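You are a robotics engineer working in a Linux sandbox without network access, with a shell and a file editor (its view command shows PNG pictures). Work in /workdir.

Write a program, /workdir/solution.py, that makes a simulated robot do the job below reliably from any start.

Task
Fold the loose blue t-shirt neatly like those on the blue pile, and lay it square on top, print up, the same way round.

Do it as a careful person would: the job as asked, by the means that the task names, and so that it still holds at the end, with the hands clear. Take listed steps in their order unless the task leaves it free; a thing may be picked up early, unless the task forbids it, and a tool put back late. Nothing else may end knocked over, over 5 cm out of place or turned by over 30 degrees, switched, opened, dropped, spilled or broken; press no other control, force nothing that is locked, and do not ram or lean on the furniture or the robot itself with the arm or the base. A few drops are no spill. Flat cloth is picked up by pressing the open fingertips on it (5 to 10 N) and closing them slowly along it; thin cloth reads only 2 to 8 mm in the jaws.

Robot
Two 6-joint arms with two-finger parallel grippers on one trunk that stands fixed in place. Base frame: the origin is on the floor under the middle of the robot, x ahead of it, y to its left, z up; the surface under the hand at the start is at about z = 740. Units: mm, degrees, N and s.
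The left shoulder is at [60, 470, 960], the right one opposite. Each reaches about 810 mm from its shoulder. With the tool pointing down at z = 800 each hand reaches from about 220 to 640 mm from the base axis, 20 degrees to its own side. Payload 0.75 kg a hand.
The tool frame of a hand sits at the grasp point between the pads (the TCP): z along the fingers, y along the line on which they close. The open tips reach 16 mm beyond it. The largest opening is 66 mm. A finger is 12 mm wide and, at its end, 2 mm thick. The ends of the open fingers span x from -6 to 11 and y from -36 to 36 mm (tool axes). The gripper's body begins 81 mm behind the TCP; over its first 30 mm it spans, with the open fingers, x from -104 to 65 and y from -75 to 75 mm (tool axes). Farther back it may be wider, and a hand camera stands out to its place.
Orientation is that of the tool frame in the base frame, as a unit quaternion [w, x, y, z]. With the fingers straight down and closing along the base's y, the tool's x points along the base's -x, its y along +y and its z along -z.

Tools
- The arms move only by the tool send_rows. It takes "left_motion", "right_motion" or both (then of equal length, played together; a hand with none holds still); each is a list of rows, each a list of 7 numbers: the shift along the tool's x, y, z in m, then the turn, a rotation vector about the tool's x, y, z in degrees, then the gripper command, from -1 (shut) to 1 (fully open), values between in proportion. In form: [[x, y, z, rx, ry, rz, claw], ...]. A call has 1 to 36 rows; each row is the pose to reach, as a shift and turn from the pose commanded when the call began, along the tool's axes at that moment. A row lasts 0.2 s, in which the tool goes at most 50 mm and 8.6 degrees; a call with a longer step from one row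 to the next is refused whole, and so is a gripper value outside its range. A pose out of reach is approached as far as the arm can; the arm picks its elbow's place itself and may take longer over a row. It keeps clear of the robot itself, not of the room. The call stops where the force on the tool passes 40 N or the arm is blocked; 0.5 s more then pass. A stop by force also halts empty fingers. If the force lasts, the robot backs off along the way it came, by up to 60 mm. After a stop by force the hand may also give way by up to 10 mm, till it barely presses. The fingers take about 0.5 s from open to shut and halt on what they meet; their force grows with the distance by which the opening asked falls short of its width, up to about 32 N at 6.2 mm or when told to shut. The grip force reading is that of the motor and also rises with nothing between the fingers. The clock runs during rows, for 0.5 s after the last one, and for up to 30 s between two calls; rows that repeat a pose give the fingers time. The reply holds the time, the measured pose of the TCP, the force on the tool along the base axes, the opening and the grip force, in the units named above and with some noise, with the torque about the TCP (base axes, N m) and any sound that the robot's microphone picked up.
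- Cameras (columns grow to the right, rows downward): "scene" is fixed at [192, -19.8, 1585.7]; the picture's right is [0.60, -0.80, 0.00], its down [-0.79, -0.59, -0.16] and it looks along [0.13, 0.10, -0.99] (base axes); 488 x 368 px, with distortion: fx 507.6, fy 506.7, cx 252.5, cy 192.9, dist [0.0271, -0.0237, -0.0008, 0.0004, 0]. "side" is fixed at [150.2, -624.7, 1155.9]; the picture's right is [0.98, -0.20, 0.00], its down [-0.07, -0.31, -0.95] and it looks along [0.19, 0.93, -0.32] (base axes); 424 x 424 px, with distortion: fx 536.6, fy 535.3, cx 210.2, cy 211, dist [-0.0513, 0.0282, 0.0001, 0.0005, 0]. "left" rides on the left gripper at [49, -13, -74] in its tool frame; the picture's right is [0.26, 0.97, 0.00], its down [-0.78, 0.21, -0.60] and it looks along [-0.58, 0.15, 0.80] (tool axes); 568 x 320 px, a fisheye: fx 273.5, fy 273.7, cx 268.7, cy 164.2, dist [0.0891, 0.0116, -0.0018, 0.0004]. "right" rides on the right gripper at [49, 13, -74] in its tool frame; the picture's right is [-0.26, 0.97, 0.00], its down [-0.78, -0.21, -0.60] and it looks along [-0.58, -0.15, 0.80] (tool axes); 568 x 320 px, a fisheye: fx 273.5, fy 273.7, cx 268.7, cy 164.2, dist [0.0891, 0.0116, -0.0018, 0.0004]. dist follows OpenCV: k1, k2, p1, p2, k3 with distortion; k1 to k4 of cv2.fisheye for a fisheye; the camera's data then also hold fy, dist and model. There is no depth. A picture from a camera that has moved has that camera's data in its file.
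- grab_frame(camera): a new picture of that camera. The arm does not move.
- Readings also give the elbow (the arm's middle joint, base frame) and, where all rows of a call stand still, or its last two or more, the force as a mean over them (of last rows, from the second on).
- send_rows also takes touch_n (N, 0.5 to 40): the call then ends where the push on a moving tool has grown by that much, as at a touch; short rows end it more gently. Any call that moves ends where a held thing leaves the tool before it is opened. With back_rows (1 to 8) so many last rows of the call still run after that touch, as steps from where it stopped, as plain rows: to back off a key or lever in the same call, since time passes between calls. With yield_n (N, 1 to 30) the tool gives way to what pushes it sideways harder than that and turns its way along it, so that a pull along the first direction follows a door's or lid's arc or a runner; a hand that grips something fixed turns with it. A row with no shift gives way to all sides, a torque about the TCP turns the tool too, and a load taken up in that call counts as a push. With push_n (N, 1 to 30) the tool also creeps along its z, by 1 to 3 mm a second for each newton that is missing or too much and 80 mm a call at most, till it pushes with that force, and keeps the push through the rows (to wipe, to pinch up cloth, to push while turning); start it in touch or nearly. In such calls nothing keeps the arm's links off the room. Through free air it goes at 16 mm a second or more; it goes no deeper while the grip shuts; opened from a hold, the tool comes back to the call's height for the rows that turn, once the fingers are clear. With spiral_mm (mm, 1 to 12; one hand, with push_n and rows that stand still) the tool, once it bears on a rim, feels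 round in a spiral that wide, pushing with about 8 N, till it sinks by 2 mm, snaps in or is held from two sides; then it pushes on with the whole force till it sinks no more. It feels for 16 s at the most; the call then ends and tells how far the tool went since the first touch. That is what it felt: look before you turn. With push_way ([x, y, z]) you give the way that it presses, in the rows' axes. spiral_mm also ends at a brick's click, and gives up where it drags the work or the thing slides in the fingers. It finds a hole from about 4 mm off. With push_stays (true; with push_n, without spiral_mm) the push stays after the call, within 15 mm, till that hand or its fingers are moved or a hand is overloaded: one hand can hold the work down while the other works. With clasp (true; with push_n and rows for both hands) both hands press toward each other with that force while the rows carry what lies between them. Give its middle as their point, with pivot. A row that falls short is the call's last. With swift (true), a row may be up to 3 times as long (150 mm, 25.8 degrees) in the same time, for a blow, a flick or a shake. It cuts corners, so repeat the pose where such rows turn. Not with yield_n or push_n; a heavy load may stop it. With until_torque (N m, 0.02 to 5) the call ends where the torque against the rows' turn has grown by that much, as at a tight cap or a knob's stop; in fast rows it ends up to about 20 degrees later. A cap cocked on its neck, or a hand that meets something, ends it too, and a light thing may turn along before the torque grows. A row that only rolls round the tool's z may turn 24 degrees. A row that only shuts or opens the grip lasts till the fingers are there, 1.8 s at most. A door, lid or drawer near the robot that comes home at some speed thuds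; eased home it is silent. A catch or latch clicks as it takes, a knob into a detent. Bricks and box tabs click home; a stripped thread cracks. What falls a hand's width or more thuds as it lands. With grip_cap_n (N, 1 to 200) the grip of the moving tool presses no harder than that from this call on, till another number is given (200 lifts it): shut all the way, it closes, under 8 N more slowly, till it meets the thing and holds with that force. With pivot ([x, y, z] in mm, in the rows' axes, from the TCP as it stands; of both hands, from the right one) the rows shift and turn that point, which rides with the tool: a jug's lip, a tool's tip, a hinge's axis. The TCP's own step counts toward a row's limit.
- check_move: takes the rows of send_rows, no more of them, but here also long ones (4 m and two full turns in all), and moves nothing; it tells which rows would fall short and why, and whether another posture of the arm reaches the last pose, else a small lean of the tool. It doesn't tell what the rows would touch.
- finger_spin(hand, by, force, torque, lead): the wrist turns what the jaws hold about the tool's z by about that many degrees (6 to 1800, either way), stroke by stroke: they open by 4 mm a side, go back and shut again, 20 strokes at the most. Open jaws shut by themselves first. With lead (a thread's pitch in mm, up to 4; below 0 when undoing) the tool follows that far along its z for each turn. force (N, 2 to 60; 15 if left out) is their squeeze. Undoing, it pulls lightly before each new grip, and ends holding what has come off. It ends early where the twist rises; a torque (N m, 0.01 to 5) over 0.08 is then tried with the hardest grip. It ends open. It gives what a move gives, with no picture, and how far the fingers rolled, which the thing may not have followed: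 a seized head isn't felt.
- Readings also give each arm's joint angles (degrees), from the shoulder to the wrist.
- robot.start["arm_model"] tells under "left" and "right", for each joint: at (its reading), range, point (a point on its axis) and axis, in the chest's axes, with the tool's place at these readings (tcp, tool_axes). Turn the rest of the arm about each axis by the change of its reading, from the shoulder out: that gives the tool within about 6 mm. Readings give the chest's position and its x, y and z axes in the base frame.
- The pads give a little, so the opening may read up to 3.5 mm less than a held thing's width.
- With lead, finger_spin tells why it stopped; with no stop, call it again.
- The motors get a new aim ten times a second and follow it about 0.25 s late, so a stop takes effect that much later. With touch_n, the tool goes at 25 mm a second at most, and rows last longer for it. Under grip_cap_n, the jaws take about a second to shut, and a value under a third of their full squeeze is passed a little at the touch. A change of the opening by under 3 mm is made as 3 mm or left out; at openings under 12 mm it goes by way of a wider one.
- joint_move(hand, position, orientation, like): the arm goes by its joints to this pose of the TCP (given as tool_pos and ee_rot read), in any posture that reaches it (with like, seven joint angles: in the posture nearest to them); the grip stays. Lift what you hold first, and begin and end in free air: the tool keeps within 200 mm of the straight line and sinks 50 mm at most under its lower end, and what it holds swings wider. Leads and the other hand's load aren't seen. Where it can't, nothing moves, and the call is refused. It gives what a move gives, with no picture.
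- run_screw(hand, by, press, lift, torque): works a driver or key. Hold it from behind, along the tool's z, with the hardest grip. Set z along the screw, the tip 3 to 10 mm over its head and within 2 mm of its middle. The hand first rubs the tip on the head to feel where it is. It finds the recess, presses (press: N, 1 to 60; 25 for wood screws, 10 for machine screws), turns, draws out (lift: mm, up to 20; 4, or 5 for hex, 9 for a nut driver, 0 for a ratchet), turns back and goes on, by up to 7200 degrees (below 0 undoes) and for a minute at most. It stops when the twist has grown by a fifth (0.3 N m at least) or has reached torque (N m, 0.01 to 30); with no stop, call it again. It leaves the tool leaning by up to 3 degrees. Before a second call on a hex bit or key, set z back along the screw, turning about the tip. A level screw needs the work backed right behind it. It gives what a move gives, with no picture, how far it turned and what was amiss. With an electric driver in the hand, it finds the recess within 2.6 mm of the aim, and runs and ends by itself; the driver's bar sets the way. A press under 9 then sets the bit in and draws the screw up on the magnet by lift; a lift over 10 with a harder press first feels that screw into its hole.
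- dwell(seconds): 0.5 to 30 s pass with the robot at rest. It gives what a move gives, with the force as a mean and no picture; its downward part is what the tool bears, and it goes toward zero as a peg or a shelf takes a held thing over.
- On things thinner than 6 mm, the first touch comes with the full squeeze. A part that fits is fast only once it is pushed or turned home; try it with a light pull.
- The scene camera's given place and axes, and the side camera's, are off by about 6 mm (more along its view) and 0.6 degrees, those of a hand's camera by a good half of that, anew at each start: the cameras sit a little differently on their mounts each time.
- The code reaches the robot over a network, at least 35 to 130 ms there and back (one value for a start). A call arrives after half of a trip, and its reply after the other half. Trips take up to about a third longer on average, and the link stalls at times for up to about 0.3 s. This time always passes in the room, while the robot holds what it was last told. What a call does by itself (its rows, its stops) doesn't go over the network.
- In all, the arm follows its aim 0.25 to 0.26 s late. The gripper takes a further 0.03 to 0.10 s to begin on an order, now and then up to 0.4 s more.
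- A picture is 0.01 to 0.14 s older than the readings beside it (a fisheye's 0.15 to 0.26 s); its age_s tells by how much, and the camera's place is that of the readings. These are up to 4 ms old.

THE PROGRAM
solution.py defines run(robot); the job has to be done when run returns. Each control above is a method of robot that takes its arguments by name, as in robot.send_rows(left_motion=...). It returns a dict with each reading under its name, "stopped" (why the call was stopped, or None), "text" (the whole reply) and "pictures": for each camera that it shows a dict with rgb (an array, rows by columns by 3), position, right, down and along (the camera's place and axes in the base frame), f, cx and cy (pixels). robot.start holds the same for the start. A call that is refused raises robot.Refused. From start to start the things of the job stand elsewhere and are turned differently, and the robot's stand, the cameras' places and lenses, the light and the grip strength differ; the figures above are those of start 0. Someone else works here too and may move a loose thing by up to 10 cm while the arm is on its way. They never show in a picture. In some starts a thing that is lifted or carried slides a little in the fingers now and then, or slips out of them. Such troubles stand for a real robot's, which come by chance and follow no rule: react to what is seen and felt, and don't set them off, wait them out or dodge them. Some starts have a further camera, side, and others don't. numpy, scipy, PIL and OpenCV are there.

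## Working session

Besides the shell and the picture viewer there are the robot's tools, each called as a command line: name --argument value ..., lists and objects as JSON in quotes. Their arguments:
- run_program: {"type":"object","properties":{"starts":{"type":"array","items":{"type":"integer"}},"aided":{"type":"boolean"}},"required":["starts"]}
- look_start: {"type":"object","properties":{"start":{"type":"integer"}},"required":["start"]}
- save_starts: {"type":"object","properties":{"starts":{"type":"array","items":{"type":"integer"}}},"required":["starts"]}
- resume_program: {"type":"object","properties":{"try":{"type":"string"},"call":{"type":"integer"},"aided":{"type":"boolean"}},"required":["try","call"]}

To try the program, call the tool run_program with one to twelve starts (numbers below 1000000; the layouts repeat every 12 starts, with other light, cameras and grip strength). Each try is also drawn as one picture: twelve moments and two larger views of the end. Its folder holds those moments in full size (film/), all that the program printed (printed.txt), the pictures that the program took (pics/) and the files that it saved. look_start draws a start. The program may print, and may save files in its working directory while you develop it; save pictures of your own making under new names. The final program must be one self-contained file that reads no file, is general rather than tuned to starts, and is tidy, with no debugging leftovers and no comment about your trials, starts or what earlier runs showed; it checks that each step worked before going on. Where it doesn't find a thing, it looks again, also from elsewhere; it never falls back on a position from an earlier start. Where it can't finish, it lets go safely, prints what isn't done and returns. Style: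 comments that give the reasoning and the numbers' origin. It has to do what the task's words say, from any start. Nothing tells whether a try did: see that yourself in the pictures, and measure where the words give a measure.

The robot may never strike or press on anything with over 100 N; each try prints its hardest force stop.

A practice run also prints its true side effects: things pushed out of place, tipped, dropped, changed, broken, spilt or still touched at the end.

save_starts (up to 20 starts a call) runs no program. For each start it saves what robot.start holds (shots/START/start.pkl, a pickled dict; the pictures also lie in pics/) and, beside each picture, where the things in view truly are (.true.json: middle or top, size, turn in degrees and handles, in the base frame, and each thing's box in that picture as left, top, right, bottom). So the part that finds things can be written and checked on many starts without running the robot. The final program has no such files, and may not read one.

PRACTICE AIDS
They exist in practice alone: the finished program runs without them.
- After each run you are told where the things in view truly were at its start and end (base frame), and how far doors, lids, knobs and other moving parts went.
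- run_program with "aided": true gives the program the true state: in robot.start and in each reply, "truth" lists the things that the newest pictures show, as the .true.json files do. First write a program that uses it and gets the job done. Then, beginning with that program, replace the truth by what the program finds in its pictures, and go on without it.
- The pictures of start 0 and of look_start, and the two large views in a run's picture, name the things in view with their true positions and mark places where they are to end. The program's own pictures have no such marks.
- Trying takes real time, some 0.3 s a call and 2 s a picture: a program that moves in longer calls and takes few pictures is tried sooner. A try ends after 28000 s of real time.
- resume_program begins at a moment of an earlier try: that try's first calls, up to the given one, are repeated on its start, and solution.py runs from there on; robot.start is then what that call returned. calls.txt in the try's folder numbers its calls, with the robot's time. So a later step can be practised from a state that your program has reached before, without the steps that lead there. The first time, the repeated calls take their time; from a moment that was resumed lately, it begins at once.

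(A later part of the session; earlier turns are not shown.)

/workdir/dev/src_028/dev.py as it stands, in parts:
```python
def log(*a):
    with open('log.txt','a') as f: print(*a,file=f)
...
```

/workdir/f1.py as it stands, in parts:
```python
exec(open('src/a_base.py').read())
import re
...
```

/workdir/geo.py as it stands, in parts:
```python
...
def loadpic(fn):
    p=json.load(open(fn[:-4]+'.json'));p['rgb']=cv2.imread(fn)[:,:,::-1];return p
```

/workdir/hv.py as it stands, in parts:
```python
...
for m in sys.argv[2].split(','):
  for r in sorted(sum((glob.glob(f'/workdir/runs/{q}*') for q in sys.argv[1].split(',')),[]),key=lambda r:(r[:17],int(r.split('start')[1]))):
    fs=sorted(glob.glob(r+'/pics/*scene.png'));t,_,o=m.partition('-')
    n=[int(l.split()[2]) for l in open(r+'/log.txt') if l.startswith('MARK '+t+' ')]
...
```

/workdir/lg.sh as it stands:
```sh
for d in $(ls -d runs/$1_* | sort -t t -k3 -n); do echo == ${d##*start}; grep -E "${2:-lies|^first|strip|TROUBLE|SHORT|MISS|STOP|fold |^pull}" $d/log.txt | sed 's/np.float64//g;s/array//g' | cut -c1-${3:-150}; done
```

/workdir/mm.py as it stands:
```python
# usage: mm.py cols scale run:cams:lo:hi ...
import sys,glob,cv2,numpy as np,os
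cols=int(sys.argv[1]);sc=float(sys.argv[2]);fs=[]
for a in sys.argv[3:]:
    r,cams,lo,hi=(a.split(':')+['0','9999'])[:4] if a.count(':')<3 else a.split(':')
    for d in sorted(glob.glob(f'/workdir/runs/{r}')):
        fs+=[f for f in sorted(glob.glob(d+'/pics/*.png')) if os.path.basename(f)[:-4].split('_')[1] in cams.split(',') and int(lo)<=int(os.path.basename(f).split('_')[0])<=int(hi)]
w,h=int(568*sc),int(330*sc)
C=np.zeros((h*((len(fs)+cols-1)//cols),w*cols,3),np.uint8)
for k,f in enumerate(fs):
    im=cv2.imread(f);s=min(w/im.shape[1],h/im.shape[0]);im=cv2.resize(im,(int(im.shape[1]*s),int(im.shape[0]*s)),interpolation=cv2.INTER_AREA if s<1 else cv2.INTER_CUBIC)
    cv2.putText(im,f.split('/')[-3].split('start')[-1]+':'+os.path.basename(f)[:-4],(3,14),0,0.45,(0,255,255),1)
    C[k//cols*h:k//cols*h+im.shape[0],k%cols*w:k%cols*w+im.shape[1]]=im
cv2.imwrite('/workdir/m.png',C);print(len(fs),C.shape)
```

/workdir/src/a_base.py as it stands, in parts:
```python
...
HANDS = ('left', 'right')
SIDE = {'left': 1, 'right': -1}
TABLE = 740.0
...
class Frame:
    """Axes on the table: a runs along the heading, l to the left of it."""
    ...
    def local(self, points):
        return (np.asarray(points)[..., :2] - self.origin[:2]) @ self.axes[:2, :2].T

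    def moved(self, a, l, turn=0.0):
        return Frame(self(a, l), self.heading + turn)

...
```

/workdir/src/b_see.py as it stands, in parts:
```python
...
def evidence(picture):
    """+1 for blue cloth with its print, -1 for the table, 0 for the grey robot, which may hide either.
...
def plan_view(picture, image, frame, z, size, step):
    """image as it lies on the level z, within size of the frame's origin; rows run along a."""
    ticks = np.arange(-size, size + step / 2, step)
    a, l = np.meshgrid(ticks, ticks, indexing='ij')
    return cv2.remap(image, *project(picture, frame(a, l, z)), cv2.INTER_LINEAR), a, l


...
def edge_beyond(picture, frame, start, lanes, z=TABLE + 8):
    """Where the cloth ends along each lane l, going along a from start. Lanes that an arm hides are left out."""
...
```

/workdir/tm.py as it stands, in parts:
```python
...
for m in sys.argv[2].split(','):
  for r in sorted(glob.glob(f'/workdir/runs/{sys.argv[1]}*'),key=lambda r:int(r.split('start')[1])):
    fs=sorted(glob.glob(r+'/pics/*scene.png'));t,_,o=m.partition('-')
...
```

View /workdir/m.png

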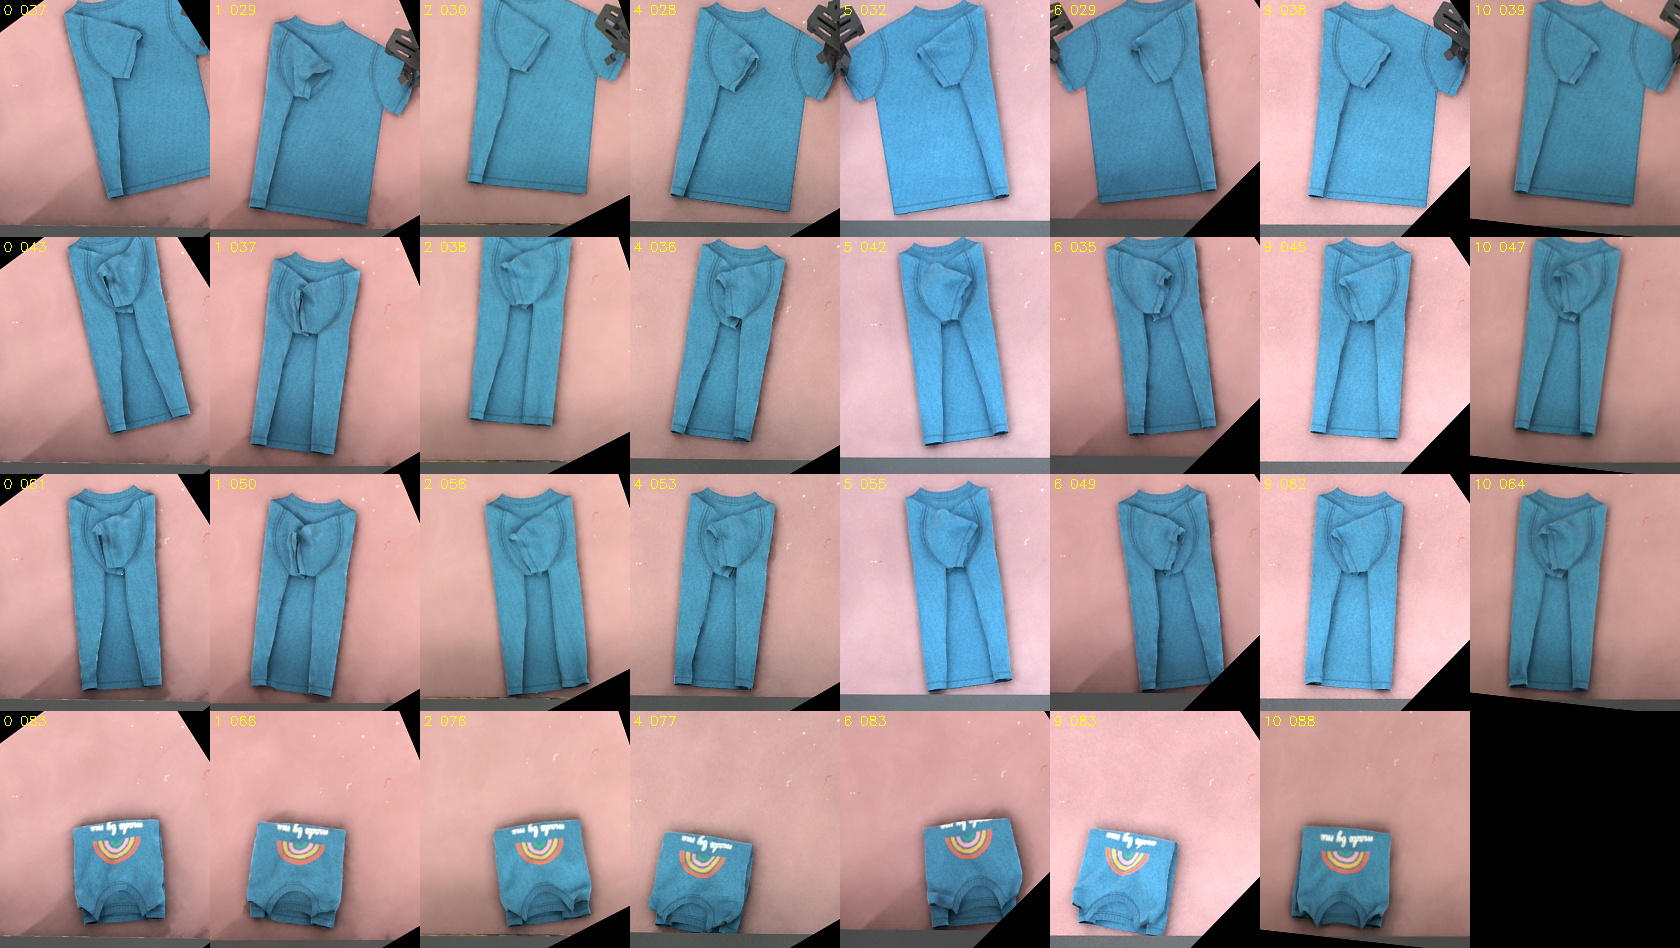

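```bash
cd /workdir; cat > pv.py <<'E'
# packet views in the strip's last frame: first landing, last landing, released
import glob,cv2,numpy as np,re,sys
from geo import *
exec(open('src/a_base.py').read());exec(open('src/b_see.py').read())
ims=[]
for r in sorted(sum((glob.glob(f'runs/{q}*') for q in sys.argv[1].split(',')),[]),key=lambda r:(r[:8],int(r.split('start')[1]))):
    L=open(r+'/log.txt').read()
    if 'MARK half' not in L:continue
    x,y,h=map(float,re.findall(r'strip \[ *(\S+) +(\S+) *\] (\S+)',L)[-1]);F=Frame((x,y),h)
    sc=sorted(glob.glob(r+'/pics/*scene.png'));n=[int(v) for v in re.findall(r'MARK land (\d+)',L)];col=[]
    for i in ((n[0],n[-1]) if len(sys.argv)<4 else ())+(int(re.findall(r'MARK half (\d+)',L)[-1]),):
        p=loadpic(sc[i]);im=np.ascontiguousarray(plan_view(p,np.ascontiguousarray(p['rgb'][:,:,::-1]),F.moved(110,0),752,140,1)[0][::-1,::-1])
        for a in(0,220):im[250-a,::6]=(0,255,255)
        for l in(-94,94):im[::6,140-l]=(0,255,255)
        cv2.putText(im,r[5:8]+' '+r.split('start')[1],(3,14),0,0.45,(0,255,255),1);col.append(im)
    ims.append(np.vstack(col))
c=int(sys.argv[2])
while len(ims)%c:ims.append(ims[0]*0)
cv2.imwrite('m.png',np.vstack([np.hstack(ims[i:i+c]) for i in range(0,len(ims),c)]))
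E
python pv.py 029 7; tail -22 runs/029_start5/log.txt | grep -v TRUTH | cut -c1-190; grep -h "^land" runs/029_start{0,2,6,10}/log.txt
```

```text
strip [214. -54.] 6.8 len 447.0 w [187, 188, 188, 183, 183] off 0.0
MARK drawn 12
corners [array([427.,  91.]), array([428., -90.])]
  look left [-13.   1.] 0 0.97 lag [-5. -4.  1.] tilt 30.0 az -45.0 rise 0
  look right [-11.   4.] 2 0.98 lag [2. 3. 1.] tilt 38.0 az 45.0 rise 0
down t 69.5 | l [609.  84. 733.] e[ 2. -8. 14.] F[-13.   9.  13.] w40.5 | r [627. -86. 734.] e[ 5.  3. 12.] F[-10.  -7.  11.] w39.5
  look left [-5. -1.] 0 0.92 lag [ 2. -8. 14.] tilt 30.0 az -45.0 rise 3
  miss left [-10.   2.]
  look right [-13.  -6.] 2 0.96 lag [ 5.  3. 12.] tilt 38.0 az 45.0 rise 2
  miss right [-15.  -5.]
down t 72.6 | r [612. -91. 732.] e[ 3.  2. 14.] F[-9. -5. 12.] w39.6
  look right [-1.  3.] 10 0.93 lag [ 3.  2. 14.] tilt 38.0 az 45.0 rise 2
  miss right [0. 4.]
shut t 78.2 | l [609.  84. 733.] e[  1. -13.  14.] F[-3.  1.  9.] w3.4 | r [612. -91. 732.] e[ 2.  8. 14.] F[-3. -1. 10.] w0.0
MISS ['right']
  look right [-3. -5.] -6 0.93 lag [ -3.  -4. -15.] tilt 38.0 az 45.0 rise 2
down t 82.9 | r [614. -87. 730.] e[ 4.  4. 16.] F[-9. -7. 14.] w40.2
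  look right [2. 0.] -6 0.93 lag [ 4.  4. 16.] tilt 38.0 az 45.0 rise 2
  miss right [-4. -7.]
shut t 84.8 | r [614. -87. 730.] e[ 1. 11. 16.] F[-10.  -4.  12.] w1.5
TROUBLE a move was stopped: stopped in row 5 (right hand): the held thing left the tool; the commanded pose is now the measured one
land t 83.3 | l [263.  48. 774.] e[ 5. -0.  6.] F[ 3. -1.  4.] w2.8 | r [ 265. -122.  774.] e[4. 1. 6.] F[1. 1. 4.] w1.2
land t 77.4 | l [256.  42. 774.] e[ 3. -4.  7.] F[ 2. -2.  4.] w3.1 | r [ 263. -124.  774.] e[4. 3. 6.] F[2. 1. 5.] w3.1
land t 78.7 | l [246.  24. 774.] e[-2.  0.  2.] F[-4.  9.  3.] w3.1 | r [ 268. -143.  774.] e[2. 4. 0.] F[ 5.  5. -4.] w3.1
land t 82.7 | l [259.  11. 774.] e[ 6. -1.  5.] F[ 3. -2.  4.] w2.5 | r [ 288. -146.  774.] e[4. 3. 5.] F[1. 1. 4.] w3.1
land t 84.1 | l [245.   1. 774.] e[ 5. -1.  4.] F[ 3. -3.  3.] w2.5 | r [ 280. -155.  774.] e[-1.  2. -3.] F[ 7.  7. -6.] w3.1
land t 85.5 | l [247.   9. 774.] e[ 2. -1. -1.] F[ 4. -7.  0.] w2.5 | r [ 277. -148.  774.] e[-1. -0. -3.] F[ 3.  2. -4.] w3.1
land t 88.1 | l [274. 134. 774.] e[ 4. -2.  6.] F[2. 0. 4.] w3.2 | r [260. -26. 774.] e[4. 1. 6.] F[2. 0. 4.] w3.2
land t 89.4 | l [253. 113. 774.] e[ 4. -2.  5.] F[1. 0. 4.] w3.4 | r [258. -51. 774.] e[-1.  0. -6.] F[ 7.  9. -7.] w3.2
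land t 90.7 | l [256. 137. 774.] e[-0. -1. -3.] F[ 6. -6. -6.] w3.4 | r [241. -27. 774.] e[ 0. -2.  0.] F[-4. -5.  1.] w3.2
```

View /workdir/m.png

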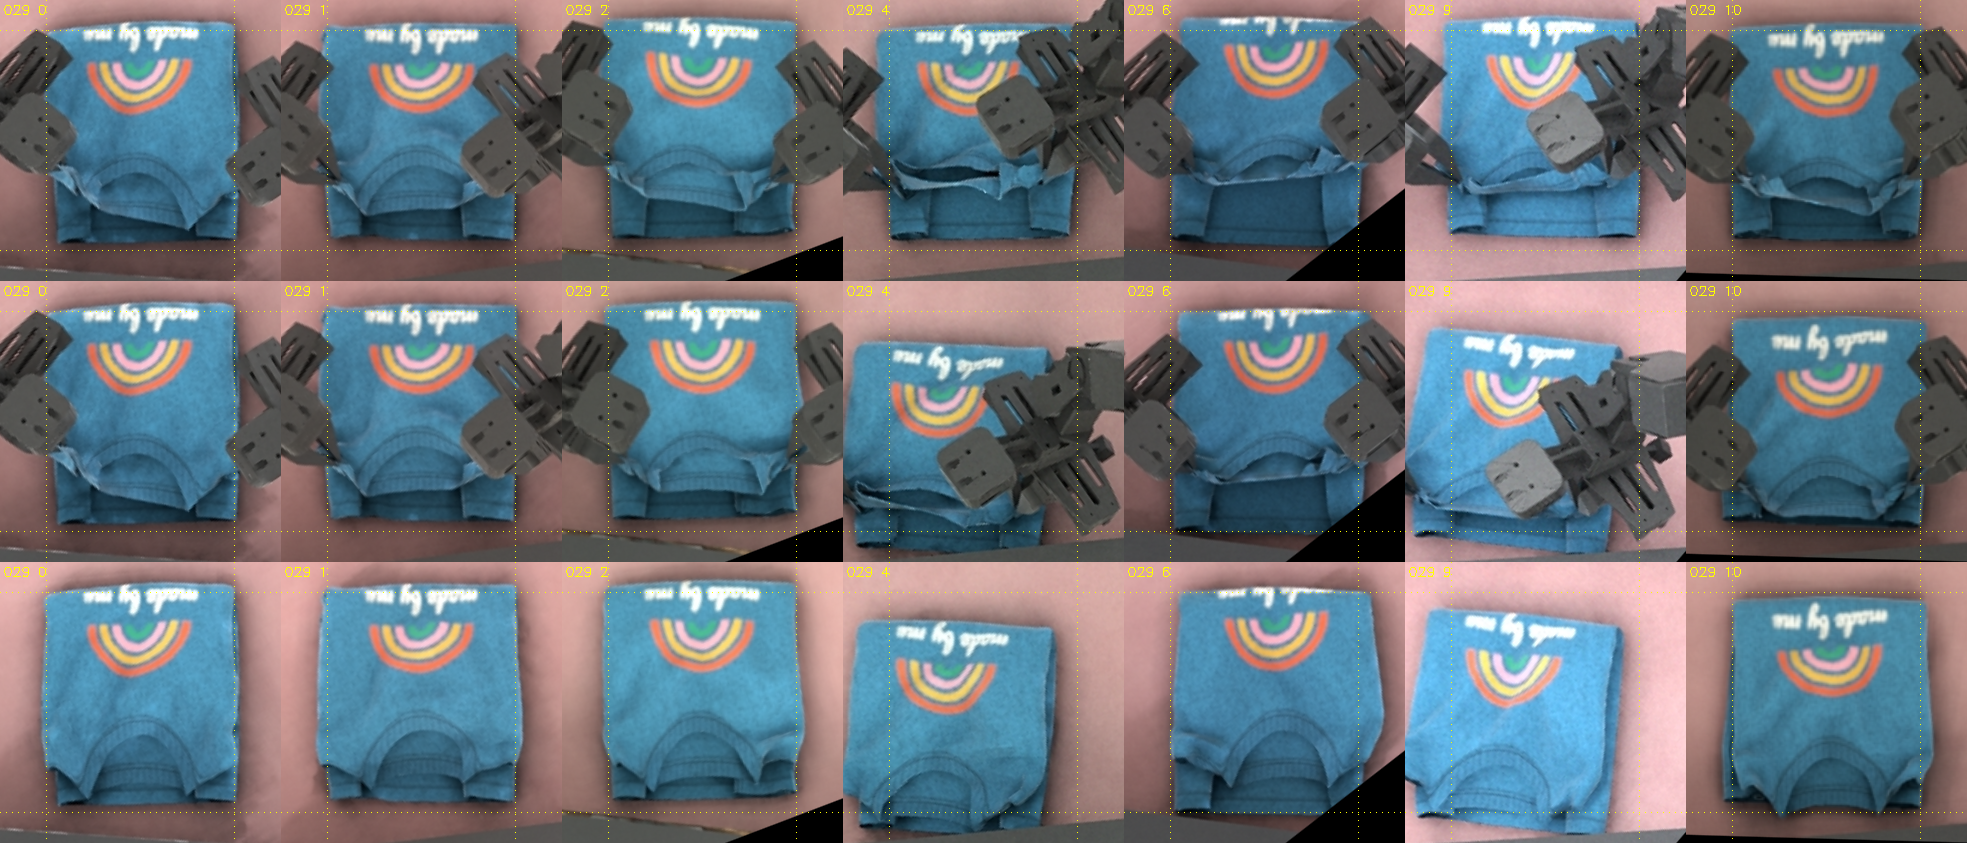

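```bash
cd /workdir; grep -h "^land\|^shut" runs/029_start{4,9,1}/log.txt | grep "| r.*|\||.*| r" | cut -c1-170; grep -n "" runs/029_start4/calls.txt | tail -12 | cut -c1-200; cat > nv.py <<'E'
import glob,cv2,numpy as np,re,sys
from geo import *
exec(open('src/a_base.py').read());exec(open('src/b_see.py').read())
ims=[]
for r in sorted(sum((glob.glob(f'runs/{q}*') for q in sys.argv[1].split(',')),[]),key=lambda r:(r[:8],int(r.split('start')[1]))):
    L=open(r+'/log.txt').read()
    if 'MARK half' not in L:continue
    x,y,h=map(float,re.findall(r'strip \[ *(\S+) +(\S+) *\] (\S+)',L)[-1]);F=Frame((x,y),h)
    sc=sorted(glob.glob(r+'/pics/*scene.png'));n=[int(v) for v in re.findall(r'MARK land (\d+)',L)]
    p=loadpic(sc[n[0]]);g=np.log(p['rgb'][...,1:].astype('f4').sum(2)+5)
    v=plan_view(p,g,F.moved(90,0),770,110,1)[0];e=plan_view(p,evidence(p),F.moved(90,0),770,110,1)[0]
    hp=cv2.GaussianBlur(v,(0,0),1.2)-cv2.GaussianBlur(v,(0,0),4)
    im=cv2.cvtColor(np.clip(128+hp*1500*(e>0),0,255).astype('u1')[::-1,::-1].copy(),cv2.COLOR_GRAY2BGR)
    t=eval(re.findall(r'TRUTH land (.*)',L)[0]);q=F.local(t['neck']);cv2.circle(im,(int(110-q[1]),int(200-q[0])),2,(0,0,255),-1)
    cv2.putText(im,r[5:8]+' '+r.split('start')[1],(3,14),0,0.45,(0,255,255),1);ims.append(cv2.resize(im,None,fx=1.4,fy=1.4))
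c=6
while len(ims)%c:ims.append(ims[0]*0)
cv2.imwrite('m.png',np.vstack([np.hstack(ims[i:i+c]) for i in range(0,len(ims),c)]))
E
python nv.py 028,029
```

```text
shut t 68.9 | l [628.  94. 730.] e[  1. -10.  15.] F[-8.  4. 10.] w3.5 | r [604. -81. 726.] e[ 3. 16. 21.] F[ 7.  7. 11.] w3.5
land t 74.5 | l [279. 121. 774.] e[ 3. -2.  5.] F[ 3. -1.  3.] w3.2 | r [260. -35. 774.] e[4. 2. 6.] F[1. 1. 4.] w3.2
land t 75.8 | l [270. 145. 774.] e[ 0. -3. -4.] F[ 8. -6. -5.] w3.5 | r [237. -16. 774.] e[3. 1. 4.] F[-1. -1.  4.] w3.2
land t 77.1 | l [258. 168. 774.] e[-2. -4. -2.] F[ 6. -6. -4.] w3.5 | r [212.   1. 774.] e[ 2. -0.  3.] F[-3. -5.  4.] w3.2
shut t 71.7 | l [631.  93. 734.] e[  2. -12.  15.] F[ 4. -3. 10.] w3.0 | r [607. -77. 732.] e[ 1. 11. 15.] F[-10.  -4.   9.] w3.0
land t 77.2 | l [280. 112. 774.] e[ 5. -2.  4.] F[ 2. -2.  3.] w2.8 | r [271. -41. 774.] e[4. 2. 5.] F[1. 1. 4.] w2.8
land t 78.5 | l [273. 136. 774.] e[-0. -2. -5.] F[ 8. -8. -7.] w2.8 | r [249. -20. 774.] e[ 0. -1.  3.] F[-4. -6.  3.] w2.8
land t 79.7 | l [260. 160. 774.] e[-1. -3. -2.] F[ 7. -6. -8.] w2.8 | r [223.  -4. 774.] e[2. 0. 3.] F[-1. -1.  2.] w2.8
shut t 70.0 | l [629.  85. 737.] e[ 0. -9. 12.] F[ 8. -4.  8.] w2.5 | r [612. -74. 737.] e[ 0.  9. 14.] F[-9. -6.  8.] w2.5
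land t 75.6 | l [272. 122. 774.] e[ 3. -2.  6.] F[ 2. -2.  3.] w2.2 | r [255. -33. 774.] e[3. 3. 7.] F[2. 0. 4.] w2.5
56:56 67.7 s grab_frame
57:57 68.9 s send_rows
58:58 74.5 s send_rows
59:59 74.6 s grab_frame
60:60 75.8 s send_rows
61:61 75.9 s grab_frame
62:62 77.1 s send_rows
63:63 77.2 s grab_frame
64:64 79.2 s send_rows
65:65 80.6 s send_rows
66:66 83.4 s send_rows
67:67 83.5 s grab_frame
```

View /workdir/m.png

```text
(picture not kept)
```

```bash
cd /workdir; python - <<'E'
import glob,cv2,numpy as np,re,sys
from geo import *
exec(open('src/a_base.py').read());exec(open('src/b_see.py').read())
ims=[]
for k in (4,5,6,7,8):
    r=f'runs/028_start{k}';L=open(r+'/log.txt').read()
    x,y,h=map(float,re.findall(r'strip \[ *(\S+) +(\S+) *\] (\S+)',L)[-1]);F=Frame((x,y),h)
    land=re.findall(r'^land.*',L,re.M)[-1];v=[np.array(t.split(),float) for t in re.findall(r'\[([^\]]*)\]',land)]
    tips={'left':F.local(v[0]+v[1]),'right':F.local(v[3]+v[4])};out=[];col=[]
    for hand in HANDS:
        s=SIDE[hand];p=loadpic(sorted(glob.glob(r+f'/pics/*{hand}.png'))[-1])
        a,w=edge_beyond(p,F.moved(0,0,90*s),40,-s*np.arange(20,100),TABLE+5)
        out.append((len(a),np.median(w).round(1),round(np.median(w)-s*tips[hand][1],1),np.percentile(w,[10,90]).round()))
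        im=np.ascontiguousarray(plan_view(p,np.ascontiguousarray(p['rgb'][:,:,::-1]),F.moved(50,s*80),745,90,0.6)[0][::-1,::-1]);im=cv2.convertScaleAbs(im,alpha=1.5)
        cv2.circle(im,(int(150-(tips[hand][1]-s*80)/.6),int(150-(tips[hand][0]-50)/.6)),3,(0,255,255),-1);col.append(im)
    print(k,out,'offset',(out[1][2]-out[0][2])/2);ims.append(np.vstack(col))
cv2.imwrite('m.png',np.hstack(ims))
E
```

```text
4 [(25, np.float64(84.5), np.float64(25.1), array([84., 86.])), (2, np.float64(90.5), np.float64(30.0), array([90., 91.]))] offset 2.4499999999999993
numpy/_core/fromnumeric.py:3860: RuntimeWarning: Mean of empty slice.
  return _methods._mean(a, axis=axis, dtype=dtype,
numpy/_core/_methods.py:144: RuntimeWarning: invalid value encountered in scalar divide
  ret = ret.dtype.type(ret / rcount)
Traceback (most recent call last):
  File "<stdin>", line 13, in <module>
IndexError: index -1 is out of bounds for axis 0 with size 0
```

View /workdir/m.png

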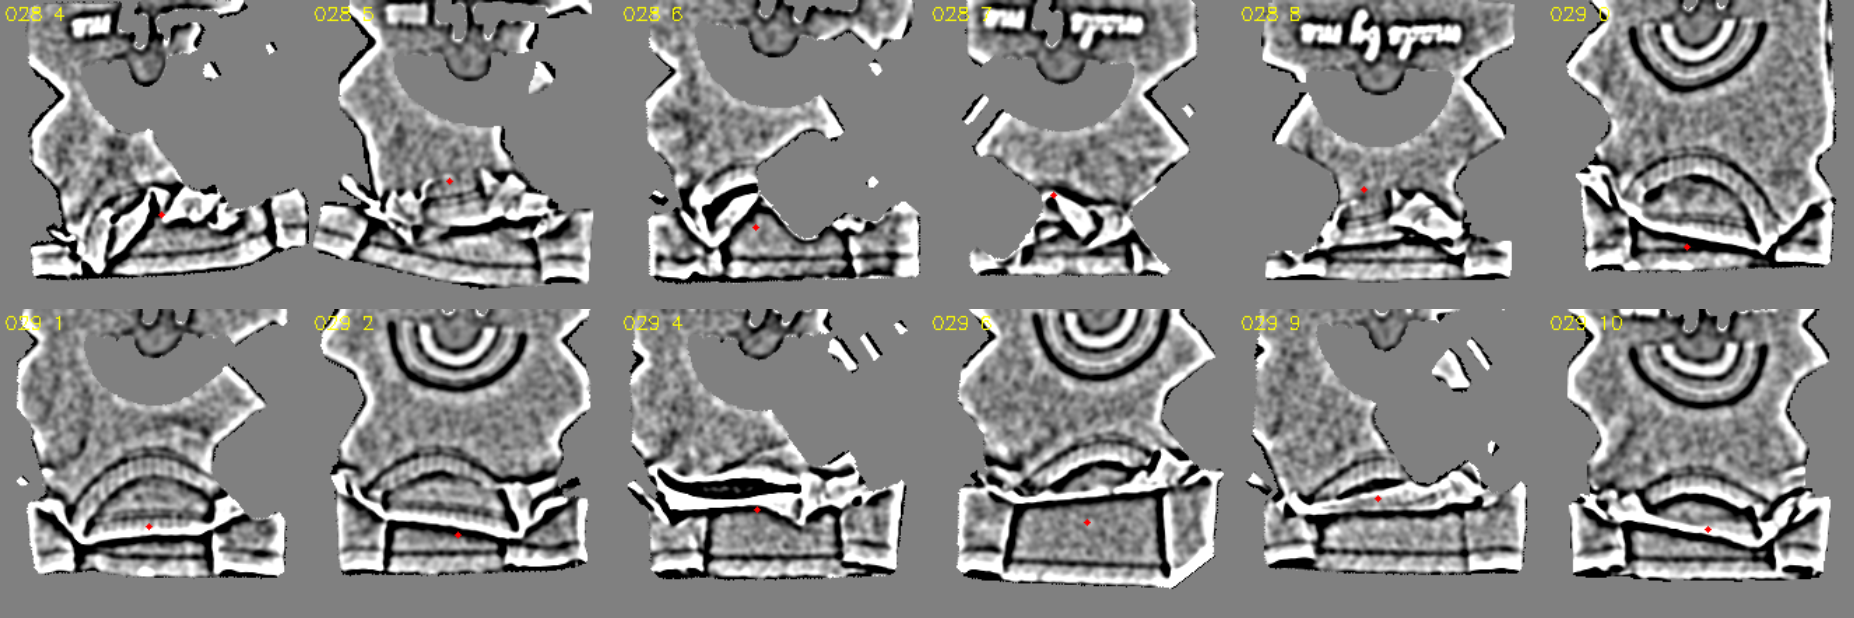

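```bash
cd /workdir; cat > hl.py <<'E'
import glob,cv2,numpy as np,re,sys
from geo import *
exec(open('src/a_base.py').read());exec(open('src/b_see.py').read())
ims=[]
for r in sorted(glob.glob(f'runs/{sys.argv[1]}*'),key=lambda r:int(r.split('start')[1])):
    L=open(r+'/log.txt').read()
    if 'MARK half' not in L:continue
    x,y,h=map(float,re.findall(r'strip \[ *(\S+) +(\S+) *\] (\S+)',L)[-1]);F=Frame((x,y),h)
    land=re.findall(r'^land.*',L,re.M)[-1];v=[np.array(t.split(),float) for t in re.findall(r'\[([^\]]*)\]',land)]
    tips={'left':F.local(v[0]+v[1]),'right':F.local(v[3]+v[4])};out=[];col=[]
    for hand in HANDS:
        s=SIDE[hand];p=loadpic(sorted(glob.glob(r+f'/pics/*{hand}.png'))[-1])
        a,w=edge_beyond(p,F.moved(0,0,90*s),40,-s*np.arange(0,100),TABLE+5)
        out.append((len(a),round(np.median(w)),round(np.median(w)-s*tips[hand][1])) if len(a) else None)
        im=np.ascontiguousarray(plan_view(p,np.ascontiguousarray(p['rgb'][:,:,::-1]),F.moved(50,s*80),745,90,0.6)[0][::-1,::-1]);im=cv2.convertScaleAbs(im,alpha=1.7)
        cv2.circle(im,(int(150-(tips[hand][1]-s*80)/.6),int(150-(tips[hand][0]-50)/.6)),3,(0,255,255),-1);col.append(im)
    print(r,out);ims.append(np.vstack(col))
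cv2.imwrite('m.png',np.hstack(ims))
E
python hl.py 028
```

```text
runs/028_start4 [(45, 84, 24), (13, 82, 22)]
runs/028_start5 [(7, 62, -3), (53, 86, 25)]
runs/028_start6 [(27, 92, 33), (7, 102, 43)]
runs/028_start7 [(59, 78, 18), (73, 76, 22)]
runs/028_start8 [(30, 92, 28), (3, 96, 40)]
```

View /workdir/m.png

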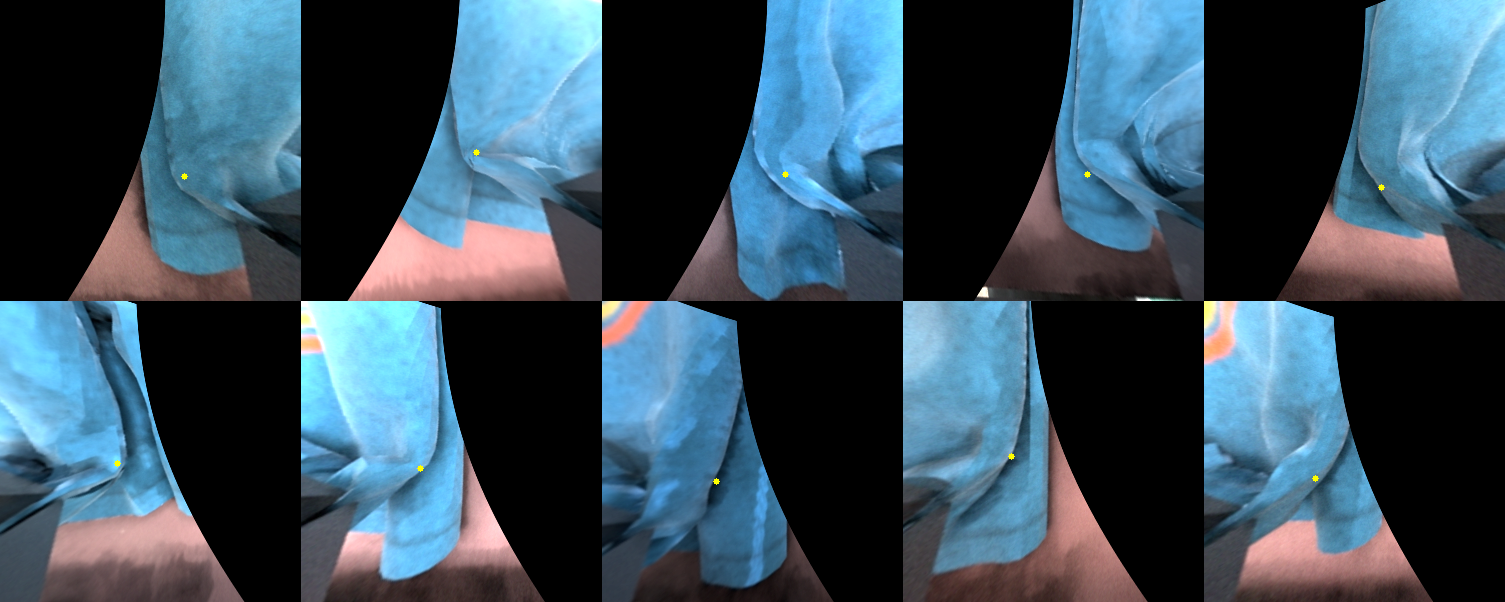

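```bash
cd /workdir; grep -h "^shut" runs/029_start*/log.txt | grep "|.*|" | sed 's/| [lr] \[[^]]*\]//g' ; python mm.py 4 0.7 029_start5:right:56:99 029_start0:right:62:99 029_start4:right:54:99
```

```text
shut t 77.7  e[ 2. -9. 15.] F[-10.   6.   9.] w3.2  e[ 3.  9. 14.] F[-2. -1.  9.] w2.0
shut t 70.0  e[ 0. -9. 12.] F[ 8. -4.  8.] w2.5  e[ 0.  9. 14.] F[-9. -6.  8.] w2.5
shut t 82.5  e[  2. -11.  17.] F[-12.   7.  12.] w3.4  e[ 0. 11. 16.] F[-2. -0.  9.] w3.2
shut t 71.9  e[ 0. -9. 11.] F[-8.  6.  8.] w3.1  e[ 0. 13. 16.] F[ 9.  6. 11.] w3.4
shut t 68.9  e[  1. -10.  15.] F[-8.  4. 10.] w3.5  e[ 3. 16. 21.] F[ 7.  7. 11.] w3.5
shut t 78.2  e[  1. -13.  14.] F[-3.  1.  9.] w3.4  e[ 2.  8. 14.] F[-3. -1. 10.] w0.0
shut t 77.0  e[ 2. -8. 13.] F[-2. -0.  8.] w2.7  e[ 4.  8. 15.] F[1. 1. 8.] w3.4
shut t 71.7  e[  2. -12.  15.] F[ 4. -3. 10.] w3.0  e[ 1. 11. 15.] F[-10.  -4.   9.] w3.0
9 (690, 1588, 3)
```

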